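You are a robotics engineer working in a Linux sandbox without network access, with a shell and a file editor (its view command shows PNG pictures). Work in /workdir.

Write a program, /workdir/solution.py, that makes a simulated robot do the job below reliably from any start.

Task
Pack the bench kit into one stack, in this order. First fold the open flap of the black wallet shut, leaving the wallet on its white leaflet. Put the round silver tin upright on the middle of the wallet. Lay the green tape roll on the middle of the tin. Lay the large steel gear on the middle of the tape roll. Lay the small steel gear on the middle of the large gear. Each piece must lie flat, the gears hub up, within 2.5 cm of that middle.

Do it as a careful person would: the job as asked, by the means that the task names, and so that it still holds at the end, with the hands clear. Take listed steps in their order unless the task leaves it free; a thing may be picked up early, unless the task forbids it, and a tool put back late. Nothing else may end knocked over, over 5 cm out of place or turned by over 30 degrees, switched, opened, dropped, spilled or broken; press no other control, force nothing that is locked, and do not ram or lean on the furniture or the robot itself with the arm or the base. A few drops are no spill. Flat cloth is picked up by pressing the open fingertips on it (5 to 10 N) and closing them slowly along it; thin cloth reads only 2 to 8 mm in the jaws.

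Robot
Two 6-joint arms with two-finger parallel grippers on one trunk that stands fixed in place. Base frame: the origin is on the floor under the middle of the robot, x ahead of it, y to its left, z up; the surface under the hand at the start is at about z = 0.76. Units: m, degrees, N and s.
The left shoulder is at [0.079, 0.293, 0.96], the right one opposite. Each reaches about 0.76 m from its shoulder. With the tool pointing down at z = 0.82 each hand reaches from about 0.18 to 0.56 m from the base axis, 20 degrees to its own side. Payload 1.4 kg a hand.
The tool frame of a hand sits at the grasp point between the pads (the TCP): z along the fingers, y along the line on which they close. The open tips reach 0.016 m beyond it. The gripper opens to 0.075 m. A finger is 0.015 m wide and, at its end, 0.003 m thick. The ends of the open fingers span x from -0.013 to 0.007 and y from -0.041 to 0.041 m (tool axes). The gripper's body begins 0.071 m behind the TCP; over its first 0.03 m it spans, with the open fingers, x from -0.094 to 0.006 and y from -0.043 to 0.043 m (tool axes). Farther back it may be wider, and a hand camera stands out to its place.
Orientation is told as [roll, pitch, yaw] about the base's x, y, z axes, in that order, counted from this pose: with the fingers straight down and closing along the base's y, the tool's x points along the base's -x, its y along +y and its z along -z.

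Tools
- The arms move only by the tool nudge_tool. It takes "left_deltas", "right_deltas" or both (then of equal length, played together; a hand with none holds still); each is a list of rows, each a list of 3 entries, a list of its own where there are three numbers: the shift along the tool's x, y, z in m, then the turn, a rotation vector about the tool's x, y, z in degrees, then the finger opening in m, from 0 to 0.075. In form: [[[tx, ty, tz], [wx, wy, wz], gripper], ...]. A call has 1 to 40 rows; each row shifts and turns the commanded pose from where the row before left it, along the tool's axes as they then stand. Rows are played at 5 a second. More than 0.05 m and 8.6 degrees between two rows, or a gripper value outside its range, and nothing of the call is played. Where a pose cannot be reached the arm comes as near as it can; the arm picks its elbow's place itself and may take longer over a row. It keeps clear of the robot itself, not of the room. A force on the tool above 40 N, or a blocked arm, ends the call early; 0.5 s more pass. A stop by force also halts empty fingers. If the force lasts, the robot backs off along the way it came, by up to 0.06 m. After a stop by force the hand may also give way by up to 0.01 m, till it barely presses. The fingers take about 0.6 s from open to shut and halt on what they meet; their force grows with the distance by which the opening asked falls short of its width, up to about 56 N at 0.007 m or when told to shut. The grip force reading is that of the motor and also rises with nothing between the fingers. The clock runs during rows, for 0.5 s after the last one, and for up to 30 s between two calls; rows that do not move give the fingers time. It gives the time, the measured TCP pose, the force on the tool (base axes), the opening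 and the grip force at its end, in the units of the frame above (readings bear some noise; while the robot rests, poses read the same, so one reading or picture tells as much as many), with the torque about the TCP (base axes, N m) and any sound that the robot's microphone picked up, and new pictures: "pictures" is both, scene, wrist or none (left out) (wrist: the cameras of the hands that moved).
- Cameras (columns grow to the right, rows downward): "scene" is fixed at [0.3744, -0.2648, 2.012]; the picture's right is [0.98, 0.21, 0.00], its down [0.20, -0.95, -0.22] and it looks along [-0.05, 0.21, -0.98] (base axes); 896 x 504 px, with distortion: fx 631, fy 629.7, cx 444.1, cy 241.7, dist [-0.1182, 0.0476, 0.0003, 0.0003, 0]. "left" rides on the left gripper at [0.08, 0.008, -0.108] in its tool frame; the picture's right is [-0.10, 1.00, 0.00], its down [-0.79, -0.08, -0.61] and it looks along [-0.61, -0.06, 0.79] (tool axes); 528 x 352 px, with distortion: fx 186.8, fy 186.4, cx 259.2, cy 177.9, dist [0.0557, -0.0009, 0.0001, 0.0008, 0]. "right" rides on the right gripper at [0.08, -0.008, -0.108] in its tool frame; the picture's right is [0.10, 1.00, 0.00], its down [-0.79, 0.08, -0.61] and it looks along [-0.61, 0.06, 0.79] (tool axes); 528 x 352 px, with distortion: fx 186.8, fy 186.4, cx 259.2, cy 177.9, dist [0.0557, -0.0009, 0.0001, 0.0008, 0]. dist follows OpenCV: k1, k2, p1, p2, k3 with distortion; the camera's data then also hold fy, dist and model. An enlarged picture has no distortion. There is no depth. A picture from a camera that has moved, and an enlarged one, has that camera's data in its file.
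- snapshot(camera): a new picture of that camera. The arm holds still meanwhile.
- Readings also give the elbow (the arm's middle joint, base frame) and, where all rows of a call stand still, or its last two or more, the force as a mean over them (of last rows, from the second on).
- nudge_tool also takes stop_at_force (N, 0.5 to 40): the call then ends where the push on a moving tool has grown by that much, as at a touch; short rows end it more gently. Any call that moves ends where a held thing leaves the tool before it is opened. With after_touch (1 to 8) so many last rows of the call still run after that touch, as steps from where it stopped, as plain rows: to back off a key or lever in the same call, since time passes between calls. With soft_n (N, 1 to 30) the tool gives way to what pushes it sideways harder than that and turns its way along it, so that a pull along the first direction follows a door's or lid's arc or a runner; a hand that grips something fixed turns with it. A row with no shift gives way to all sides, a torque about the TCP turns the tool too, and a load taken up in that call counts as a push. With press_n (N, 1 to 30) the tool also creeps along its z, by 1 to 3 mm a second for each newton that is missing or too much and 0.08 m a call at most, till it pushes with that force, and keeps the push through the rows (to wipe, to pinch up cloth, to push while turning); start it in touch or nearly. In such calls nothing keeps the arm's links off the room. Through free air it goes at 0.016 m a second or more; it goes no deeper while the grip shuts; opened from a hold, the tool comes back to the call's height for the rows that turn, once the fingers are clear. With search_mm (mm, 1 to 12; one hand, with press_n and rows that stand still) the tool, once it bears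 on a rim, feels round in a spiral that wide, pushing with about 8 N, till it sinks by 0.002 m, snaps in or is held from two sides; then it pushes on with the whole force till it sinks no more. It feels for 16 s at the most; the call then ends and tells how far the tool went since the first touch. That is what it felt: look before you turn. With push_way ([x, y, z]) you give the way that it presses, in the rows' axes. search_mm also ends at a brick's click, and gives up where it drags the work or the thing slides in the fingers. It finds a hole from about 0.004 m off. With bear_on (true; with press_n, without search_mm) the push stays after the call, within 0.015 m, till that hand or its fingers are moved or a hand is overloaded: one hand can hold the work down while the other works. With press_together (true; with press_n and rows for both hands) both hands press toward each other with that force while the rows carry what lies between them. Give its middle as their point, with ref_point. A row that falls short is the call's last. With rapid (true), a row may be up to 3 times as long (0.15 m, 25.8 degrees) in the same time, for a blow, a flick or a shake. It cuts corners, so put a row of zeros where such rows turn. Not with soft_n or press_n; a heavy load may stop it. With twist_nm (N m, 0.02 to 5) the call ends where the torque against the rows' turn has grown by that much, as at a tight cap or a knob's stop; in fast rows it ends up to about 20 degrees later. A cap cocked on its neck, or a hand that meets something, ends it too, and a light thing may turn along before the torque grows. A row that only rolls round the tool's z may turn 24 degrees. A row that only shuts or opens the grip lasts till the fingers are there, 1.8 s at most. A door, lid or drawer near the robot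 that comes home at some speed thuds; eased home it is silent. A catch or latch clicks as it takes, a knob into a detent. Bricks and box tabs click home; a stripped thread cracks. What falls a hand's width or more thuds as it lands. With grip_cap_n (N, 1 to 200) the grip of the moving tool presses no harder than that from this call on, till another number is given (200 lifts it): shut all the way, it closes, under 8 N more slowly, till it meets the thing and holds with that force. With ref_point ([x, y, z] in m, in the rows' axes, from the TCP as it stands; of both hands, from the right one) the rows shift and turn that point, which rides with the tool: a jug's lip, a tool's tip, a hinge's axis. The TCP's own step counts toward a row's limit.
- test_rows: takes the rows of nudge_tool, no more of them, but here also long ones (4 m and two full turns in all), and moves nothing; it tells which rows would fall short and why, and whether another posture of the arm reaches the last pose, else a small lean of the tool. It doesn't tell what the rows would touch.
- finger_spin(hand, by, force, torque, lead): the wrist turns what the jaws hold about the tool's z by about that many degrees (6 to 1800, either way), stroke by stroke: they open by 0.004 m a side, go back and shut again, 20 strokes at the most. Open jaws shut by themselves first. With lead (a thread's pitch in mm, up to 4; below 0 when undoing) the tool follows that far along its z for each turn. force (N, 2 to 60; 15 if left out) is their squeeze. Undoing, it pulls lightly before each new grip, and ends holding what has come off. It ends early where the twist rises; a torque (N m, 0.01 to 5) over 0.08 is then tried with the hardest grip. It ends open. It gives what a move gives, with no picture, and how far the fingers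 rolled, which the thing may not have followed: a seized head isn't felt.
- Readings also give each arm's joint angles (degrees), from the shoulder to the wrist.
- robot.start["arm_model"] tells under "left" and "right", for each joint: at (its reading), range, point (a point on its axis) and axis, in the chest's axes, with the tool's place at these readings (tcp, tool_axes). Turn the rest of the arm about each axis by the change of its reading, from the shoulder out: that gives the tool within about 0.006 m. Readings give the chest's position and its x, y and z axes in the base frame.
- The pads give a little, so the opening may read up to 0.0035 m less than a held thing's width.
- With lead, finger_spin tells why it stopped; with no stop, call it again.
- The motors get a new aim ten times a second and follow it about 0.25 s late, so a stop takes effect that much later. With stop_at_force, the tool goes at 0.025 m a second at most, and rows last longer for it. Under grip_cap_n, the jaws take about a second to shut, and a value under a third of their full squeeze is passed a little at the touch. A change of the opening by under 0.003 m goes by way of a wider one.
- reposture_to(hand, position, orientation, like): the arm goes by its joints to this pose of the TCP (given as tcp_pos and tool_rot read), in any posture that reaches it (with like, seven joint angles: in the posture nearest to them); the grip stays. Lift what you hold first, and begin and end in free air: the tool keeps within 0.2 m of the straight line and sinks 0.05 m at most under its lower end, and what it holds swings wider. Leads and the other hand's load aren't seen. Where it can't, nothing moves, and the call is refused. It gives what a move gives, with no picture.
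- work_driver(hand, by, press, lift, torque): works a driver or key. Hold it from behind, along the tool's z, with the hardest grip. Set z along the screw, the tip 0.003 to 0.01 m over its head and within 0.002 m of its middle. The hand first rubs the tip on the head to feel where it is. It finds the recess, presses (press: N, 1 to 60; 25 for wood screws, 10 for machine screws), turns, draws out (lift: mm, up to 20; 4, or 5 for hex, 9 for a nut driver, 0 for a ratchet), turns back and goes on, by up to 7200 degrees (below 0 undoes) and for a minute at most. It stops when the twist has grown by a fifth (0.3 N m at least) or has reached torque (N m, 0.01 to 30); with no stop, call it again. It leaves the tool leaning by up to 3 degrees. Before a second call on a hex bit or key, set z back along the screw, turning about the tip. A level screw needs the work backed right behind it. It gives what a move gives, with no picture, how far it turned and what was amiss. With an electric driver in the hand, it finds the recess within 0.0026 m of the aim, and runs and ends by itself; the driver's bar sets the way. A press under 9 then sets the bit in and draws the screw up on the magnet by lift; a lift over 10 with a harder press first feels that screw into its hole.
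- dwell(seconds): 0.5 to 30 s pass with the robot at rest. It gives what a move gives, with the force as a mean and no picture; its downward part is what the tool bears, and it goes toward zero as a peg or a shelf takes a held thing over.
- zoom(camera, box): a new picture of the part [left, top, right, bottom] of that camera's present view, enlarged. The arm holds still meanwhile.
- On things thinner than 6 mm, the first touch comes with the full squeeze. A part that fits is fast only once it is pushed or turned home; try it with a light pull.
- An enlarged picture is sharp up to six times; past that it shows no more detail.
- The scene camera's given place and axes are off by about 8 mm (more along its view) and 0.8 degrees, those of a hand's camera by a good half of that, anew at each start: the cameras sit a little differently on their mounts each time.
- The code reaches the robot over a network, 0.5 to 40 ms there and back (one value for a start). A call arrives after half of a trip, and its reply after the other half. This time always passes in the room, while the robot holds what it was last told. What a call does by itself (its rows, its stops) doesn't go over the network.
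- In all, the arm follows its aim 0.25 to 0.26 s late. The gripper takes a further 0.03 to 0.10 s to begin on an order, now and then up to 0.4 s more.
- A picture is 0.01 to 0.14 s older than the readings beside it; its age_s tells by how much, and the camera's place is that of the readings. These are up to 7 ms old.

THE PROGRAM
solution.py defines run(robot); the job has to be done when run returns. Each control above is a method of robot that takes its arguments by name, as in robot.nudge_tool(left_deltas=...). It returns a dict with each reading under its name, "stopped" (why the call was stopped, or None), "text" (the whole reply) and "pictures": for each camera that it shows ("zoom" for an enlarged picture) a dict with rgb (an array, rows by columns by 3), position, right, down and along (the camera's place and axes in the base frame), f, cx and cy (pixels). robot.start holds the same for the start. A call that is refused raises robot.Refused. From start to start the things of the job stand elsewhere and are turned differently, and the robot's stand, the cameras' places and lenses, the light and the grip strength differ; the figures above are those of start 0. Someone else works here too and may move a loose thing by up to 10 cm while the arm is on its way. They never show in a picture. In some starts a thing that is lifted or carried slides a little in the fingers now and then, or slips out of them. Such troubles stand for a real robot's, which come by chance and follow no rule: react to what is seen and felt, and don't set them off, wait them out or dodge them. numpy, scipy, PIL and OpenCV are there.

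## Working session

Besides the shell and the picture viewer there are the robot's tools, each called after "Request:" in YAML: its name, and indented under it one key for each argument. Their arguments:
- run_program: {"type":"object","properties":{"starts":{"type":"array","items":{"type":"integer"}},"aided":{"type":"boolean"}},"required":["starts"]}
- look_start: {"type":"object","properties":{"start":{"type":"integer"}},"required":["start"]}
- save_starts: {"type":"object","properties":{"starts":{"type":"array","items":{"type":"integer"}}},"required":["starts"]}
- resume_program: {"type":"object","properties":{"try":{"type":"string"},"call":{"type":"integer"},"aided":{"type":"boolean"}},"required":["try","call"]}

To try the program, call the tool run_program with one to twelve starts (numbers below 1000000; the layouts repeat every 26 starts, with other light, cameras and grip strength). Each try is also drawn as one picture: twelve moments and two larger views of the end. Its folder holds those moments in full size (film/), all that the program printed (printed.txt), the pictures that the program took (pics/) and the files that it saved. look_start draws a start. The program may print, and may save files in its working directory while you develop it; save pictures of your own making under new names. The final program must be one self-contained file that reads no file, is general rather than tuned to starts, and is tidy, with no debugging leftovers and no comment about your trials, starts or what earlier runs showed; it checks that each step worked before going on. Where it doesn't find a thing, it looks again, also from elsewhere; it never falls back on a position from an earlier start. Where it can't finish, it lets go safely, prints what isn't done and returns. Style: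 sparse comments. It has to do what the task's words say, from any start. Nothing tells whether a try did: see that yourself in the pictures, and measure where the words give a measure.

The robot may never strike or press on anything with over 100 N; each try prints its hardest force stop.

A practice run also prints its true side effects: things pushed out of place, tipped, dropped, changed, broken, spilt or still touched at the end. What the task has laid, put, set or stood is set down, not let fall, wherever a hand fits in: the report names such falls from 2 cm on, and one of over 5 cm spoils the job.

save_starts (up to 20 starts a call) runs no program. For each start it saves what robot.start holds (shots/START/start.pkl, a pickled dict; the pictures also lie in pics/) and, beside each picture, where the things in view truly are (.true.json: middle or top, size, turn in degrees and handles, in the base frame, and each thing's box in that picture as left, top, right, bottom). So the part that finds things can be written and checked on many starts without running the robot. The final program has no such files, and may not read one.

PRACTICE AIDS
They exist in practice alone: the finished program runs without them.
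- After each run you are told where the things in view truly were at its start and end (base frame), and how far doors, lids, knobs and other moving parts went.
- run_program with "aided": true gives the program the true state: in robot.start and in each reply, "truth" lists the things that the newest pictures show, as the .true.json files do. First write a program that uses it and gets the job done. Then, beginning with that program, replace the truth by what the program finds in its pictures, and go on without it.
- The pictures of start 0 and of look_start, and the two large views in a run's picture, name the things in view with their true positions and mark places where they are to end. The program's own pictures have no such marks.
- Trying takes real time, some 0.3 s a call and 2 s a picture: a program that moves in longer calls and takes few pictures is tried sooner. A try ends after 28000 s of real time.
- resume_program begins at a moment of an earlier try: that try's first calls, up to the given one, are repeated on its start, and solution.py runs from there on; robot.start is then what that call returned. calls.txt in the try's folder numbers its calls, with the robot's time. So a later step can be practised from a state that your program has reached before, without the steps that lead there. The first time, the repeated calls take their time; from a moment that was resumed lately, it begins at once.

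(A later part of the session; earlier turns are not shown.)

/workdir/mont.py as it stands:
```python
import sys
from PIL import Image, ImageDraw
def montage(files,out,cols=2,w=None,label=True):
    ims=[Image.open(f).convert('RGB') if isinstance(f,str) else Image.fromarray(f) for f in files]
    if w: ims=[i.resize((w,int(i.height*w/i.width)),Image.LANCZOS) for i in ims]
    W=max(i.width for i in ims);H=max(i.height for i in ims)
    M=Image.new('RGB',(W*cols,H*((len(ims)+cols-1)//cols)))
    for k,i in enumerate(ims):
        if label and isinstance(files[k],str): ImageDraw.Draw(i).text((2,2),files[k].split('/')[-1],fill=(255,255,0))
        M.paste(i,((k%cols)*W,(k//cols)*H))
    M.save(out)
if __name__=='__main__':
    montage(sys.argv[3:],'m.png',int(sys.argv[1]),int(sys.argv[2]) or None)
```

View /workdir/m.png

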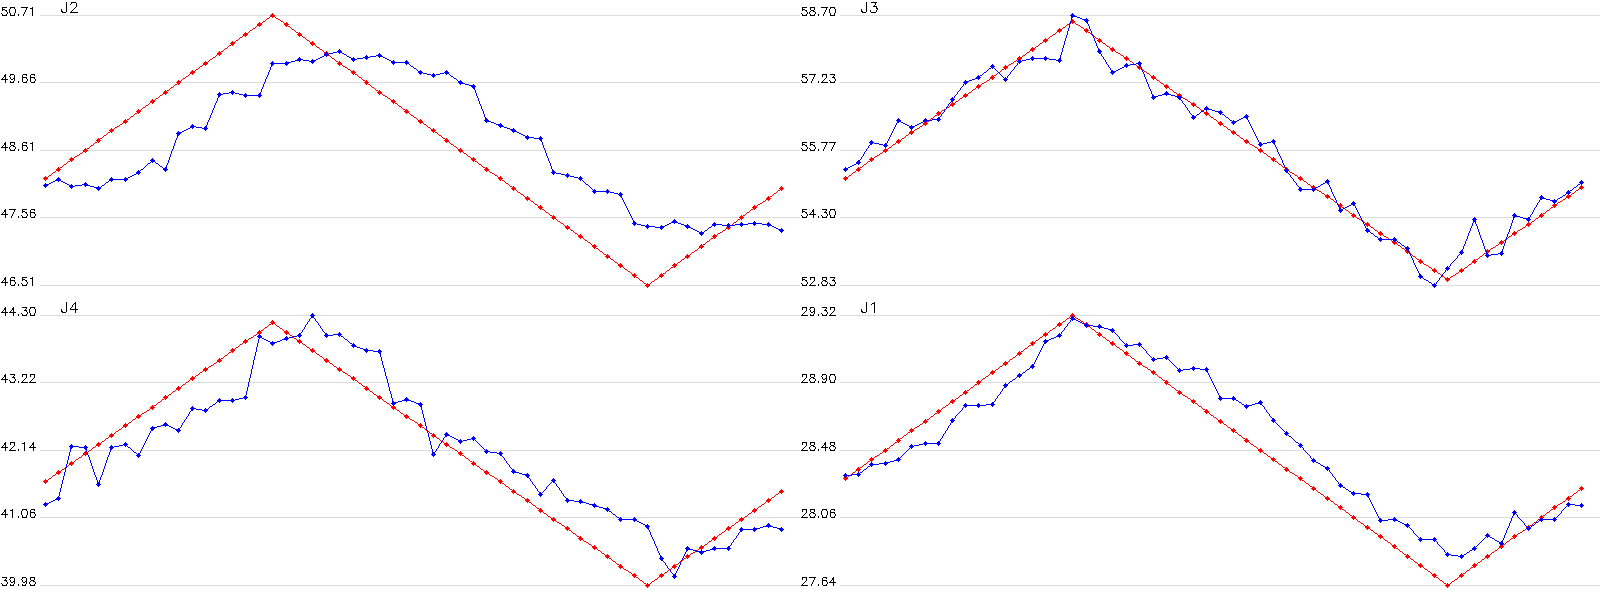

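```bash
cd /workdir && ls && cat arm.py && cat solution.py
```

```text
__pycache__
arm.py
fits.pkl
lib0.py
m.png
m1.png
m2.png
mont.py
pics
plot.py
runs
shots
solution.py
start0
summ.py
t_dim.py
t_fing.py
t_fing2.py
t_fit.py
vis.py
from vis import *

DOWN = np.diag([-1.0, 1.0, -1.0])
OPEN = 0.075
FRICTION = np.radians([0.15, 0.7, 0.8, 0.45, 0.12, 0.15])


def tool_axes(heading, tilt, roll=0.0):
    """Fingers pointing down, leaned forward by tilt toward the heading (degrees)."""
    return Rotation.from_euler("ZYX", [heading, -tilt, roll], degrees=True).as_matrix() @ DOWN


class Chain:
    def __init__(self, start, side):
        model = start["arm_model"][side]
        chest = Pose(start["chest position"], np.array(start["chest axes"]).T)
        self.used = [i for i, axis in enumerate(model["axis"]) if np.linalg.norm(axis) > 0.5]
        self.zero = np.radians(model["at"])[self.used]
        self.low, self.high = np.radians(model["range"])[self.used].T
        self.points = chest.apply(np.array(model["point"])[self.used])
        self.axes = unit(np.array(model["axis"])[self.used] @ chest.axes.T)
        tool = chest @ Pose(model["tcp"], np.array(model["tool_axes"]).T)
        self.tool = Pose(tool.pos, Rotation.from_matrix(tool.axes).as_matrix())

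    def forward(self, q):
        axes, shift, ways, pivots = np.eye(3), np.zeros(3), [], []
        for axis, point, angle in zip(self.axes, self.points, q - self.zero):
            ways.append(axes @ axis)
            pivots.append(axes @ point + shift)
            spin = turn(axis * angle)
            axes, shift = axes @ spin, shift + axes @ (point - spin @ point)
        pose = Pose(shift, axes) @ self.tool
        return pose, np.hstack([np.cross(ways, pose.pos - np.array(pivots)), ways]).T

    def solve(self, pose, q=None):
        """Joint angles for a pose, and by how much they miss it."""
        if q is None:
            way = pose.pos - self.points[0]
            q = np.radians([0, 50, 70, 40, 90, 0])
            q[0] = np.arctan2(way[1], way[0]) * self.axes[0, 2]
        weight = np.array([1, 1, 1, 0.2, 0.2, 0.2])
        for _ in range(40):
            now, slope = self.forward(q)
            miss = np.r_[pose.pos - now.pos, cv2.Rodrigues(pose.axes @ now.axes.T)[0].ravel()] * weight
            if np.linalg.norm(miss) < 2e-5:
                break
            slope = slope * weight[:, None]
            step = slope.T @ np.linalg.solve(slope @ slope.T + 1e-5 * np.eye(6), miss)
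            q, before = np.clip(q + step * min(1, 0.4 / np.abs(step).max()), self.low, self.high), q
            if np.abs(q - before).max() < 1e-5:
                break
        return q, np.linalg.norm(miss)

    def margin(self, pose, q=None):
        """Degrees left to the nearest joint limit at a pose; negative if it is out of reach."""
        q, miss = self.solve(pose, q)
        return -1000 * miss if miss > 5e-4 else np.degrees(np.minimum(q - self.low, self.high - q).min())


class Arm:
    def __init__(self, robot, side):
        self.robot, self.side = robot, side
        self.chain = Chain(robot.start, side)
        self.read(robot.start)
        self.aim, self.opening = self.q.copy(), OPEN

    def read(self, reply):
        side = self.side
        axes = Rotation.from_euler("xyz", reply[side + "_tool_rot"], degrees=True).as_matrix() @ DOWN
        self.pose = Pose(reply[side + "_tcp_pos"], axes)
        self.q = self.chain.solve(self.pose, np.radians(reply[side + "_joint angles"])[self.chain.used])[0]
        self.width, self.force = reply[side + "_gripper_width"], np.array(reply[side + "_force"])
        self.reply = reply

    def play(self, path, **options):
        """Send one row for each set of joint angles; False if the robot stopped early."""
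        path = np.clip(path, self.chain.low + 0.01, self.chain.high - 0.01)
        for first in range(0, len(path), 40):
            rows, last = [], self.chain.forward(self.aim)[0]
            for q in path[first:first + 40]:
                pose = self.chain.forward(q)[0]
                step = last.inverse() @ pose
                rows.append([step.pos.tolist(), np.degrees(turn_of(step.axes)).tolist(), float(self.opening)])
                last = pose
            self.read(self.robot.nudge_tool(**{self.side + "_deltas": rows}, **options))
            self.aim = q.copy()
            if self.reply["stopped"] or np.linalg.norm(last.pos - self.pose.pos) > 0.05:
                self.aim = self.q.copy()
                return False
        return True

    def between(self, goals, step=0.035, start=None):
        """Joint angles in short enough steps from the present aim through the goals."""
        path, q = [], self.aim if start is None else start
        for goal in goals:
            poses = [self.chain.forward(q + (goal - q) * t)[0] for t in np.linspace(0, 1, 9)]
            moves = [a.inverse() @ b for a, b in zip(poses, poses[1:])]
            size = max(max(np.linalg.norm(m.pos) / step, np.linalg.norm(turn_of(m.axes)) / 0.13) for m in moves)
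            count = max(1, int(np.ceil(8 * size)))
            path += [q + (goal - q) * (i + 1) / count for i in range(count)]
            q = goal
        return path

    def line(self, poses, step):
        """Joint angles along straight lines from where the tool is through the poses."""
        path, q, last = [], self.q, self.pose
        for pose in poses:
            spin = turn_of(pose.axes @ last.axes.T)
            count = int(np.ceil(max(np.linalg.norm(pose.pos - last.pos) / step, np.linalg.norm(spin) / 0.1, 1)))
            for t in np.arange(1, count + 1) / count:
                q = self.chain.solve(Pose(last.pos + t * (pose.pos - last.pos), turn(t * spin) @ last.axes), q)[0]
                path.append(q)
            last = pose
        return path

    def lead(self, path):
        """Aim ahead of each joint, in its direction of travel, by what its friction holds back."""
        ahead, q, aims = self.aim - self.q, self.q, []
        for goal in path:
            ahead = np.clip(ahead, -2.5 * FRICTION, 2.5 * FRICTION)
            way = np.sign(goal - q)
            ahead = ahead + (way * FRICTION - ahead) * np.minimum(1, np.abs(goal - q) / (0.3 * FRICTION))
            aims.append(goal + ahead)
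            q = goal
        return aims

    def move(self, *poses, step=0.02, **options):
        return self.play(self.between(self.lead(self.line(poses, step)), 0.048), **options)

    def settle(self, pose, within=0.001, tries=6):
        """Nudge each joint until the readings match the pose."""
        goal = self.chain.solve(pose, self.q)[0]
        for _ in range(tries):
            if np.linalg.norm(pose.pos - self.pose.pos) < within:
                return True
            miss = goal - self.q
            way = np.sign(miss)
            ahead = np.clip(way * (self.aim - self.q), FRICTION, 3.5 * FRICTION)
            aim = np.where(np.abs(miss) > 0.0006, goal + way * ahead, self.aim)
            if not self.play(self.between([aim], 0.01)):
                break
        return np.linalg.norm(pose.pos - self.pose.pos) < within

    def grip(self, opening, **options):
        self.opening = float(np.clip(opening, 0, OPEN))
        return self.play([self.aim] * 2, **options)
import sys; sys.path.insert(0,'/workdir')
from arm import *
import pickle
np.set_printoptions(precision=2,suppress=True,linewidth=200)
def run(robot):
    sys.stdout=open('log.txt','w')
    a=Arm(robot,'left'); b=Arm(robot,'right')
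    b.play(b.between([np.radians([-70,5,92,62,90,0])]))
    D=[]
    def rec(tag): D.append((tag,a.aim.copy(),a.q.copy(),a.force,a.reply['left_moment'],a.reply['left_joint angles']))
    P=Pose([.56,.03,.92],tool_axes(-28,35)); a.move(P); rec('start')
    for j,d in ((1,.15),(2,.2),(3,.15),(0,.06)):
        for sg in [1]*18+[-1]*28+[1]*10:
            q=a.aim.copy();q[j]+=np.radians(sg*d);a.play([q]);rec('creep%d'%j)
    for j in (1,2):
      for size,n in ((3,1),(3,3),(3,10),(3,30)):
        for sg in (1,-1,-1,1):
            q=a.aim.copy();dq=np.radians(sg*size)*np.eye(6)[j];a.play([q+dq*(i+1)/n for i in range(n)]);rec('ramp%d_%d'%(j,n))
            a.play([a.aim]*2);rec('hold')
    pickle.dump((robot.start,D),open('data.pkl','wb'))
    sys.stdout.close(); sys.stdout=sys.__stdout__
```

```bash
cd /workdir && cat vis.py && cat lib0.py && cat t_fit.py
```

```text
import cv2
import numpy as np
from scipy.spatial.transform import Rotation

UP = np.array([0.0, 0.0, 1.0])
TABLE = 0.76


def turn(vector):
    return cv2.Rodrigues(np.asarray(vector, float))[0]


def turn_of(matrix):
    return Rotation.from_matrix(matrix).as_rotvec()


def unit(v):
    return v / np.linalg.norm(v, axis=-1, keepdims=True)


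def blur(image, sigma):
    return cv2.GaussianBlur(image, (0, 0), sigma)


def sample(image, uv):
    uv = np.asarray(uv, np.float32)
    flat = uv if uv.ndim == 3 else uv[None]
    values = cv2.remap(image, flat[..., 0], flat[..., 1], cv2.INTER_LINEAR)
    return values if uv.ndim == 3 else values[0]


def edge_field(rgb, sigma=0.9):
    """Edge direction at each pixel as a doubled-angle vector, weighted by local contrast."""
    image = blur(np.log(rgb.astype(np.float32) + 24), sigma)
    gx, gy = cv2.Sobel(image, -1, 1, 0, scale=0.125), cv2.Sobel(image, -1, 0, 1, scale=0.125)
    xx, yy, xy = (blur((a * b).sum(2), sigma) for a, b in ((gx, gx), (gy, gy), (gx, gy)))
    energy = xx + yy
    noise = np.percentile(energy[energy > 0][::7], 25) if energy.any() else 1.0
    level = blur(energy, 3 * sigma) + 0.5 * energy + 8 * noise
    return np.dstack([xx - yy, 2 * xy]) / level[..., None]


def doubled(normal):
    return np.stack([normal[..., 0] ** 2 - normal[..., 1] ** 2, 2 * normal[..., 0] * normal[..., 1]], -1)


class View:
    def __init__(self, picture):
        self.rgb = picture["rgb"]
        self.pos = np.array(picture["position"], float)
        axes = np.array([picture[k] for k in ("right", "down", "along")], float).T
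        self.axes = Rotation.from_matrix(axes).as_matrix()
        self.f = np.array([picture["f"], picture.get("fy", picture["f"])], float)
        self.centre = np.array([picture["cx"], picture["cy"]], float)
        self.dist = np.array(picture.get("dist", np.zeros(5)), float)
        self.size = np.array(self.rgb.shape[1::-1])
        self._edges = None

    @property
    def edges(self):
        if self._edges is None:
            self._edges = edge_field(self.rgb)
        return self._edges

    def depth(self, points):
        return (points - self.pos) @ self.axes[:, 2]

    def pixel(self, point):
        """Size of a pixel at that point, in metres."""
        return self.depth(point) / self.f[0]

    def project(self, points):
        local = (points - self.pos) @ self.axes
        z = np.maximum(local[..., 2], 1e-4)
        x, y = np.clip(local[..., 0] / z, -3, 3), np.clip(local[..., 1] / z, -3, 3)
        k1, k2, p1, p2, k3 = self.dist
        r = x * x + y * y
        gain = 1 + r * (k1 + r * (k2 + r * k3))
        u = x * gain + 2 * p1 * x * y + p2 * (r + 2 * x * x)
        v = y * gain + p1 * (r + 2 * y * y) + 2 * p2 * x * y
        return np.stack([u, v], -1) * self.f + self.centre

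    def inside(self, uv, margin=2):
        return np.all((uv > margin) & (uv < self.size - 1 - margin), -1)

    def on_plane(self, points, z):
        """Where the lines of sight through the points meet the level plane at z."""
        ray = points - self.pos
        return self.pos + ray * ((z - self.pos[2]) / ray[..., 2:])


class Plan:
    """A picture redrawn as seen from above on the level plane at z."""

    def __init__(self, view, centre, half, step):
        self.view, self.step, self.z = view, step, centre[2]
        count = int(2 * half / step)
        self.origin = np.array(centre[:2]) - half
        x, y = np.meshgrid(*(self.origin[:, None] + step * np.arange(count)))
        uv = view.project(np.dstack([x, y, np.full_like(x, self.z)]))
        shrink = step / view.pixel(np.asarray(centre))
        source = blur(view.rgb, 0.4 * shrink) if shrink > 1.5 else view.rgb
        self.rgb, self.valid = sample(source, uv), view.inside(uv, 1)
        self.rgb[~self.valid] = 0

    def edges(self, sigma=0.8):
        inner = cv2.erode(self.valid.astype(np.uint8), np.ones((7, 7), np.uint8))
        return edge_field(self.rgb, sigma) * inner[..., None]

    def project(self, points):
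        return (self.view.on_plane(points, self.z)[..., :2] - self.origin) / self.step


def polyline(corners, spacing=0.001):
    """Points along the segments between the corners, with their directions."""
    points, ways = [], []
    for a, b in zip(corners[:-1], corners[1:]):
        a, b = np.array(a, float), np.array(b, float)
        count = max(1, round(np.linalg.norm(b - a) / spacing))
        points.append(a + (b - a) * ((np.arange(count) + 0.5) / count)[:, None])
        ways.append(np.tile(unit(b - a), (count, 1)))
    return np.hstack([np.vstack(points), np.vstack(ways)])


def circle(radius, z, spacing=0.001):
    a = np.linspace(0, 2 * np.pi, int(2 * np.pi * radius / spacing), endpoint=False)
    return np.c_[radius * np.cos(a), radius * np.sin(a), 0 * a + z, -np.sin(a), np.cos(a), 0 * a]


def behind(points, eye, radius, low, high):
    """Which points an upright cylinder about the origin hides from the eye."""
    ray = eye - points
    a = (ray[:, :2] ** 2).sum(1) + 1e-12
    b = (ray[:, :2] * points[:, :2]).sum(1) / a
    square = b * b - ((points[:, :2] ** 2).sum(1) - radius ** 2) / a
    root = np.sqrt(np.maximum(square, 0))
    rise = np.where(np.abs(ray[:, 2]) < 1e-9, 1e-9, ray[:, 2])
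    t0, t1 = (low - points[:, 2]) / rise, (high - points[:, 2]) / rise
    enter = np.maximum.reduce([-b - root, np.minimum(t0, t1), 0 * a])
    leave = np.minimum.reduce([-b + root, np.maximum(t0, t1), 0 * a + 1])
    return (square > 0) & (leave > enter)


class Piece:
    """A round thing: cylinders (radius, low, high), further circles (radius, z) and maybe teeth."""

    def __init__(self, name, solids, rings, teeth=0):
        self.name, self.solids, self.teeth = name, solids, teeth
        self.radius, self.height = max(s[0] for s in solids), solids[-1][2]
        self.face = max(s[2] for s in solids if s[0] == self.radius)
        lines = [circle(r, z) for r, z in rings]
        self.walls = solids
        if teeth:
            tip, root = self.radius, self.radius - 0.0027
            self.solids, self.walls = [(root, 0, self.face)] + solids[1:], solids[1:]
            angle = 2 * np.pi / teeth * (np.arange(teeth)[:, None] + [-0.29, -0.13, 0.13, 0.29]).ravel()
            radius = np.tile([root, tip, tip, root], teeth)
            corners = np.c_[radius * np.cos(angle), radius * np.sin(angle), 0 * angle]
            ring = np.vstack([corners, corners[:1]])
            lines.append(polyline(ring + self.face * UP, 0.0014))
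            self.skirt = np.vstack([polyline([c, c + self.face * UP], 0.003) for c in corners[radius == tip]]
                                   + [polyline(corners[i + 1:i + 3]) for i in range(0, len(corners), 4)])
        self.lines = np.vstack(lines)

    def hides(self, points, eye, slack=-0.0003):
        hidden = [behind(points, eye, r + slack, low - slack, high + slack) for r, low, high in self.solids]
        return np.any(hidden, 0)

    def outline(self, eye):
        """The edges that show from the eye, as rows of point and direction in the piece's frame."""
        lines = [self.lines]
        away, bearing = np.hypot(*eye[:2]), np.arctan2(eye[1], eye[0])
        for radius, low, high in self.walls:
            if away > max(1.5 * radius, 0.3 * abs(eye[2])):
                for a in bearing + np.arccos(radius / away) * np.array([-1, 1]):
                    foot = radius * np.array([np.cos(a), np.sin(a), 0])
                    lines.append(polyline([foot + low * UP, foot + high * UP]))
        if self.teeth:
            facing = (unit(self.skirt[:, :2]) * unit(eye - self.skirt[:, :3])[:, :2]).sum(1)
            lines.append(self.skirt[facing > 0.25])
        lines = np.vstack(lines)
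        return lines[~self.hides(lines[:, :3], eye)]


def gear(name, radius, teeth):
    return Piece(name, [(radius, 0, 0.008), (0.009, 0.008, 0.016)],
                 [(0.009, 0.016), (0.004, 0.016), (0.009, 0.008)], teeth)


TIN = Piece("silver tin", [(0.0345, 0, 0.02), (0.036, 0.02, 0.0277)],
            [(0.0343, 0), (0.0345, 0.0025), (0.036, 0.02), (0.0358, 0.0277)])
TAPE = Piece("green tape roll", [(0.031, 0, 0.019)],
             [(0.031, 0), (0.031, 0.019), (0.0203, 0.019), (0.0173, 0.019)])
LARGE = gear("large gear", 0.026, 32)
SMALL = gear("small gear", 0.02, 24)
PIECES = (TIN, TAPE, LARGE, SMALL)


class Pose:
    def __init__(self, pos, axes=np.eye(3), score=0.0):
        self.pos, self.axes, self.score = np.array(pos, float), np.array(axes, float), score

    def apply(self, points):
        return points @ self.axes.T + self.pos

    def local(self, points):
        return (points - self.pos) @ self.axes

    def __matmul__(self, other):
        return Pose(self.apply(other.pos), self.axes @ other.axes, other.score)

    def inverse(self):
        return Pose(-self.pos @ self.axes, self.axes.T)


def drawn(shape, pose, view, canvas, hidden=None):
    """A shape's edges as points in space, places on the canvas and normals there."""
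    lines = shape.outline(pose.local(view.pos))
    points = pose.apply(lines[:, :3])
    uv = canvas.project(points)
    along = canvas.project(points + 1e-4 * lines[:, 3:] @ pose.axes.T) - uv
    length = np.linalg.norm(along, axis=1)
    keep = length > 0.2 * np.median(length)
    if hidden is not None:
        keep &= ~hidden(points)
    normal = along[keep, ::-1] * [-1, 1] / length[keep, None]
    return points[keep], uv[keep], normal


def edge_score(shape, pose, view, hidden=None):
    _, uv, normal = drawn(shape, pose, view, view, hidden)
    keep = view.inside(uv)
    if keep.sum() < 30:
        return 0.0
    steps = np.linspace(-1, 1, 3)[None, :, None] * max(0.7, 0.00025 / view.pixel(pose.pos))
    field = sample(view.edges, uv[keep, None] + steps * normal[keep, None])
    match = (field * doubled(normal[keep])[:, None]).sum(2).max(1)
    return float(np.clip(match, 0, 0.7).mean() / 0.7 * min(1, keep.mean() / 0.7))


def refine(shape, pose, view, prior, spread, reaches=(2.0, 1.5, 1.0, 0.7, 0.5, 0.4, 0.4), hidden=None):
    """Pull a pose onto the picture's edges; prior and spread (m and rad) hold what they leave free."""
    pose, stiffness = Pose(pose.pos, pose.axes), np.diag(1 / np.square(spread))
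    for reach in reaches:
        points, uv, normal = drawn(shape, pose, view, view, hidden)
        keep = view.inside(uv)
        if keep.sum() < 30:
            return Pose(pose.pos, pose.axes)
        points, uv, normal = points[keep], uv[keep], normal[keep]
        pixel = view.pixel(pose.pos)
        span = max(1.2, reach * 0.001 / pixel)
        steps = np.linspace(-2 * span, 2 * span, 25)
        field = sample(view.edges, uv[:, None] + steps[None, :, None] * normal[:, None])
        match = np.maximum((field * doubled(normal)[:, None]).sum(2), 0)
        peak = (match[:, 1:-1] >= match[:, :-2]) & (match[:, 1:-1] > match[:, 2:])
        merit = peak * match[:, 1:-1] * np.exp(-0.5 * (steps[1:-1] / span) ** 2)
        index, rows = merit.argmax(1) + 1, np.arange(len(uv))
        a, b, c = (match[rows, index + k] for k in (-1, 0, 1))
        gap = steps[index] + (steps[1] - steps[0]) * np.clip((a - c) / (2 * (a - 2 * b + c) - 1e-9), -1, 1)
        weight = np.minimum(b, 0.7) ** 2 * (merit.max(1) > 0.05)
        pull = np.stack([((view.project(points + 1e-5 * e) - uv) * normal).sum(1) / 1e-5 for e in np.eye(3)], 1)
        slope = np.hstack([pull, np.cross(points - pose.pos, pull)])
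        off = np.r_[pose.pos - prior.pos, turn_of(pose.axes @ prior.axes.T)]
        step = np.zeros(6)
        for _ in range(3):
            w = weight / (1 + ((gap - slope @ step) / (0.5 * span)) ** 2) / (1.5 * span) ** 2
            step = np.linalg.solve(slope.T * w @ slope + stiffness, slope.T @ (w * gap) - stiffness @ off)
        pose = Pose(pose.pos + step[:3], turn(step[3:]) @ pose.axes)
    pose.score = edge_score(shape, pose, view, hidden)
    return pose


def match_map(shape, pose, plan, field, hidden=None):
    """How well the shape's edges fit at every shift in a plan, and the shift of its first cell."""
    _, uv, normal = drawn(shape, pose, plan.view, plan, hidden)
    if len(uv) < 30 or np.ptp(uv, axis=0).max() > 2 * len(field):
        return np.zeros(field.shape[:2], np.float32), np.zeros(2)
    low = np.floor(uv.min(0))
    cell = np.round(uv - low).astype(int)
    stencil = np.zeros((*(cell.max(0)[::-1] + 1), 2), np.float32)
    np.add.at(stencil, (cell[:, 1], cell[:, 0]), doubled(normal) / len(uv))
    half = np.array(stencil.shape[1::-1]) // 2
    fit = sum(cv2.filter2D(field[..., k], -1, stencil[..., k], borderType=cv2.BORDER_CONSTANT) for k in (0, 1))
    return fit, -(low + half) * plan.step


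def peaks(fit, count, gap):
    top = (fit == cv2.dilate(fit, np.ones((2 * gap + 1,) * 2, np.uint8))) & (fit > 0)
    rows, columns = np.nonzero(top)
    order = np.argsort(-fit[rows, columns])[:count]
    return [(fit[rows[i], columns[i]], np.array([columns[i], rows[i]])) for i in order]


def locate(piece, view, guess, within, lean=0.0, rise=0.0, hidden=None, keep=6):
    """Best pose of a piece within some distance of a guess whose lean and height are that unsure."""
    centre = guess.apply(piece.face * UP)
    plan = Plan(view, centre, within + piece.radius + 0.012, 0.0007)
    field = blur(plan.edges(), 0.8)
    sight = unit(centre - view.pos)
    across = unit(np.cross(UP, sight))
    leans = [(0, 0)] + ([(a, b) for a in (-1, 0, 1) for b in (-1, 0, 1) if a or b] if lean > 0.025 else [])
    found = []
    for height in (0, -rise, rise) if rise > 0.003 else (0,):
        for a, b in leans:
            for phase in np.arange(4) / 4 / piece.teeth if piece.teeth else (0,):
                axes = turn(lean * (a * across + b * np.cross(across, UP))) @ guess.axes @ turn(2 * np.pi * phase * UP)
                pose = Pose(centre + sight * height / sight[2] - axes[:, 2] * piece.face, axes)
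                fit, first = match_map(piece, pose, plan, field, hidden)
                for value, cell in peaks(fit, 2, 4):
                    shift = (first + cell * plan.step) * (1 + height / (centre[2] - view.pos[2]))
                    if np.linalg.norm(shift) < within * 1.2:
                        found.append((value, Pose(pose.pos + [*shift, 0], axes)))
    found.sort(key=lambda item: -item[0])
    spread = [0.05, 0.05, max(rise, 0.0003), max(lean, 0.002), max(lean, 0.002), 1.0]
    reaches = (1.0, 0.8, 0.7, 0.6, 0.5, 0.4, 0.4) if piece.teeth else (1.5, 1.2, 1.0, 0.7, 0.5, 0.4, 0.4)
    fits = [refine(piece, pose, view, guess, spread, reaches, hidden) for _, pose in found[:keep]]
    return max(fits, key=lambda pose: pose.score, default=Pose(guess.pos, guess.axes))


FINGER = np.array([[-28, 0, -16], [-4.2, 0, 16], [6.5, 0.3, 15.3], [7, 2.5, 15.3], [7, 6.4, -9], [7, 14.7, -30]]) / 1000


class Fingers:
    """Both fingers' outline as a hand camera sees it, in the tool frame."""

    def __init__(self, width):
        edge = FINGER + [0, width / 2, 0]
        self.lines = np.vstack([polyline(edge * [1, side, 1], 0.0007) for side in (-1, 1)])

    def outline(self, eye):
        return self.lines


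def locate_fingers(view, hand, width):
    shape = Fingers(width)
    field = blur(view.edges, max(1.0, 0.0006 / view.pixel(hand.pos)))
    grid = np.arange(-0.011, 0.0111, 0.001)
    shifts = np.array([[a, b, 0] for a in grid for b in grid]) @ view.axes.T
    found = []
    for depth in np.arange(-0.009, 0.0091, 0.003):
        pose = Pose(hand.pos + depth * view.axes[:, 2], hand.axes)
        points, _, normal = drawn(shape, pose, view, view)
        fit = (sample(field, view.project(points + shifts[:, None])) * doubled(normal)).sum(2).mean(1)
        found.append((fit.max(), Pose(pose.pos + shifts[fit.argmax()], pose.axes)))
    found.sort(key=lambda item: -item[0])
    spread = [0.004] * 3 + [0.005] * 3
    fits = [refine(shape, pose, view, hand, spread, (1.0, 0.7, 0.5, 0.4, 0.4)) for _, pose in found[:3]]
    return max(fits, key=lambda pose: pose.score)
import numpy as np, json, pickle
from scipy.spatial.transform import Rotation as Rot
R0=np.diag([-1.,1,-1]); Z=np.array([0,0,1.])
def rot(rpy): return Rot.from_euler('xyz',rpy,degrees=True).as_matrix()@R0
def rpy(R): return Rot.from_matrix(R@R0).as_euler('xyz',degrees=True)
def rv(v): return Rot.from_rotvec(v).as_matrix()
def logR(R): return Rot.from_matrix(R).as_rotvec()
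def tool(head,tilt,roll=0):
    return Rot.from_euler('ZYX',[head,-tilt,roll],degrees=True).as_matrix()@R0
class Kin:
    def __init__(s,start,side):
        m=start['arm_model'][side]; s.idx=[i for i in range(7) if np.linalg.norm(m['axis'][i])>.5]
        A=np.array(start['chest axes']).T; o=np.array(start['chest position'])
        s.at=np.radians(np.array(m['at'])[s.idx]); s.rng=np.radians(np.array(m['range'])[s.idx])
        s.pt=np.array(m['point'])[s.idx]@A.T+o; s.ax=np.array(m['axis'])[s.idx]@A.T
        s.ax/=np.linalg.norm(s.ax,axis=1)[:,None]
        s.p=A@np.array(m['tcp'])+o; s.R=Rot.from_matrix(A@np.array(m['tool_axes']).T).as_matrix()
    def fk(s,q):
        R=np.eye(3);t=np.zeros(3);W=[];P=[]
        for w,p,d in zip(s.ax,s.pt,q-s.at):
            W.append(R@w);P.append(R@p+t)
            K=np.array([[0,-w[2],w[1]],[w[2],0,-w[0]],[-w[1],w[0],0]])
            E=np.eye(3)+np.sin(d)*K+(1-np.cos(d))*K@K
            t=t+R@(p-E@p);R=R@E
        p=R@s.p+t;W=np.array(W);P=np.array(P)
        return p,R@s.R,np.vstack([np.cross(W,p-P).T,W.T]),P
    def ik(s,p,R,q=None):
        q=s.at.copy() if q is None else q.copy()
        for i in range(60):
            a,B,J,_=s.fk(q); e=np.r_[p-a,.2*logR(R@B.T)]
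            if np.linalg.norm(e)<2e-5: break
            J=J*np.array([1,1,1,.2,.2,.2])[:,None]
            d=J.T@np.linalg.solve(J@J.T+1e-5*np.eye(6),e)
            q=np.clip(q+d*min(1,.4/np.abs(d).max()),s.rng[:,0],s.rng[:,1])
        return q,np.linalg.norm(e)
def truth(s):
    T={}
    for c in ['scene','left','right']:
        for t in json.load(open(f'/workdir/shots/{s}/pics/000_{c}.true.json'))['things']: T.setdefault(t['name'],t)
    return T
def start(s): return pickle.load(open(f'/workdir/shots/{s}/start.pkl','rb'))
import cv2
class Cam:
    def __init__(s,p):
        s.pos=np.array(p['position'],float); s.R=Rot.from_matrix(np.array([p['right'],p['down'],p['along']],float).T).as_matrix()
        s.K=np.array([[p['f'],0,p['cx']],[0,p.get('fy',p['f']),p['cy']],[0,0,1.]]); s.d=np.array(p.get('dist',[0]*5),float); s.rgb=p.get('rgb')
    def proj(s,P):
        P=np.asarray(P,float); c=(P.reshape(-1,3)-s.pos)@s.R
        x,y=c[:,0]/c[:,2],c[:,1]/c[:,2]; r=x*x+y*y; k1,k2,p1,p2,k3=s.d; g=1+r*(k1+r*(k2+r*k3))
        u=x*g+2*p1*x*y+p2*(r+2*x*x); v=y*g+p1*(r+2*y*y)+2*p2*x*y
        return np.c_[u*s.K[0,0]+s.K[0,2],v*s.K[1,1]+s.K[1,2]].reshape(P.shape[:-1]+(2,))
    def ray(s,uv):
        uv=np.asarray(uv,float); n=cv2.undistortPoints(uv.reshape(-1,1,2),s.K,s.d).reshape(-1,2)
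        return (np.c_[n,np.ones(len(n))]@s.R.T).reshape(uv.shape[:-1]+(3,))
    def hit(s,uv,z):
        d=s.ray(uv); return s.pos+d*((z-s.pos[2])/d[...,2])[...,None]
def loadcam(base):
    from PIL import Image
    p=json.load(open(base+'.json')); p['rgb']=np.array(Image.open(base+'.png').convert('RGB')); return Cam(p)
class Arm:
    def __init__(s,robot,side):
        s.robot=robot;s.side=side;s.kin=Kin(robot.start,side);s.read(robot.start);s.cp,s.cR=s.p.copy(),s.R.copy();s.g=.075
    def read(s,r):
        s.r=r;s.p=np.array(r[s.side+'_tcp_pos']);s.R=rot(r[s.side+'_tool_rot']);s.F=np.array(r[s.side+'_force']);s.w=r[s.side+'_gripper_width']
        s.q=np.radians(np.array(r[s.side+'_joint angles'])[s.kin.idx])
    def rows(s,way,step=.03,turn=8):
        rows=[];p,R=s.cp,s.cR
        for P,Q in way:
            w=logR(R.T@Q);n=max(1,int(np.ceil(max(np.linalg.norm(P-p)/step,np.degrees(np.linalg.norm(w))/turn))))
            for i in range(n):
                rows.append([((R@rv(w*i/n)).T@(P-p)/n).tolist(),np.degrees(w/n).tolist(),s.g])
            p,R=np.array(P,float),Q
        return rows,p,R
    def go(s,way,step=.03,turn=8,hold=0,**kw):
        rows,p,R=s.rows([(np.array(a,float),b) for a,b in way],step,turn); rows+=[[[0,0,0],[0,0,0],s.g]]*hold
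        for i in range(0,len(rows),40):
            r=s.robot.nudge_tool(**{s.side+'_deltas':rows[i:i+40]},**kw);s.read(r)
            if r['stopped']:
                print('stopped',r['stopped']);s.cp,s.cR=s.p.copy(),s.R.copy();return r
        s.cp,s.cR=p,R
        if np.linalg.norm(s.p-p)>.04 or np.linalg.norm(logR(s.R@R.T))>.09: print('RESYNC',s.p,p); s.cp,s.cR=s.p.copy(),s.R.copy()
        return r
    def qc(s): return s.kin.ik(s.cp,s.cR,s.q)[0]
    def qm(s): return s.kin.ik(s.p,s.R,s.q)[0]
    def goq(s,qs,deg=6,**kw):
        way=[];q=s.qc()
        for Q in qs:
            n=max(1,int(np.ceil(np.degrees(np.abs(Q-q).max())/deg)))
            way+=[s.kin.fk(q+(Q-q)*(i+1)/n)[:2] for i in range(n)];q=Q
        return s.go(way,step=.049,turn=8.5,**kw)
    def park(s):
        q=s.qc();up=np.radians([0,5,92,62,90,0]);up[0]=q[0];P=up.copy();P[0]=np.radians(-70)
        if s.cp[2]<.93: s.go([([s.cp[0],s.cp[1],s.cp[2]+.05],s.cR)])
        return s.goq([up,P])
    def goto(s,p,R,**kw):
        hi=np.array([p[0],p[1],max(p[2],.93)]);q,e=s.kin.ik(hi,R)
        q0=s.qc()
        if abs(q0[0]-q[0])>.8: q0[0]=q[0];s.goq([q0,q])
        else: s.goq([q])
        return s.go([(p,R)],**kw)
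    def grip(s,g,n=3,**kw):
        s.g=g;r=s.robot.nudge_tool(**{s.side+'_deltas':[[[0,0,0],[0,0,0],g]]*n},**kw);s.read(r);return r
    def log(s,tag=''):
        qc,_=s.kin.ik(s.cp,s.cR,s.q);qm,_=s.kin.ik(s.p,s.R,s.q)
        print(tag,'t',s.r['time'],'p',s.p,'err mm',((s.p-s.cp)*1e3).round(1),'rot',np.degrees(logR(s.R@s.cR.T)).round(1),'dq',np.degrees(qm-qc).round(2),'F',s.F,'w',s.w)
def things(r): return {t['name']:t for t in r.get('truth',[])}
import pickle,sys,time
from vis import *
from mont import montage
np.set_printoptions(precision=1,suppress=True)
N={'grease tin':TIN,'insulating tape':TAPE,'large spur gear':LARGE,'small spur gear':SMALL}
def draw(view,shape,pose,im=None,hidden=None,col=(255,0,0)):
    im=view.rgb.copy() if im is None else im
    for u in drawn(shape,pose,view,view,hidden)[1]:
        x,y=int(round(u[0])),int(round(u[1]))
        if 0<=x<im.shape[1] and 0<=y<im.shape[0]: im[y,x]=col
    return im
if __name__=='__main__':
  ims=[];F=[]
  for s in (0,1,3):
    st,T,D=pickle.load(open(f'runs/006_start{s}/data.pkl','rb'))
    for i,d in enumerate(D):
        if d[0]=='wrist' and d[3] is not None:
            _,n,r,z,side,tilt=d[:6]
            v=View(z['pictures']['zoom']);c=np.array([*T[n]['centre'][:2],.76]);t=time.time()
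            if not v.inside(v.project(c),60): continue
            p=locate(N[n],v,Pose(c),.02,.05,.006)
            nrm=p.axes[:,2]
            print(s,side,n[:6],tilt,'sc %.2f'%p.score,'d',(p.pos-c)*1e3,'lean',np.degrees(np.cross(UP,nrm))[:2],'%.1fs'%(time.time()-t))
            F.append((s,side,n,tilt,d[2],z,p.pos,p.axes,c))
            if s==0: ims.append(draw(v,N[n],p))
  montage(ims[:12],'m.png',3)
  pickle.dump(F,open('fits.pkl','wb'))
```

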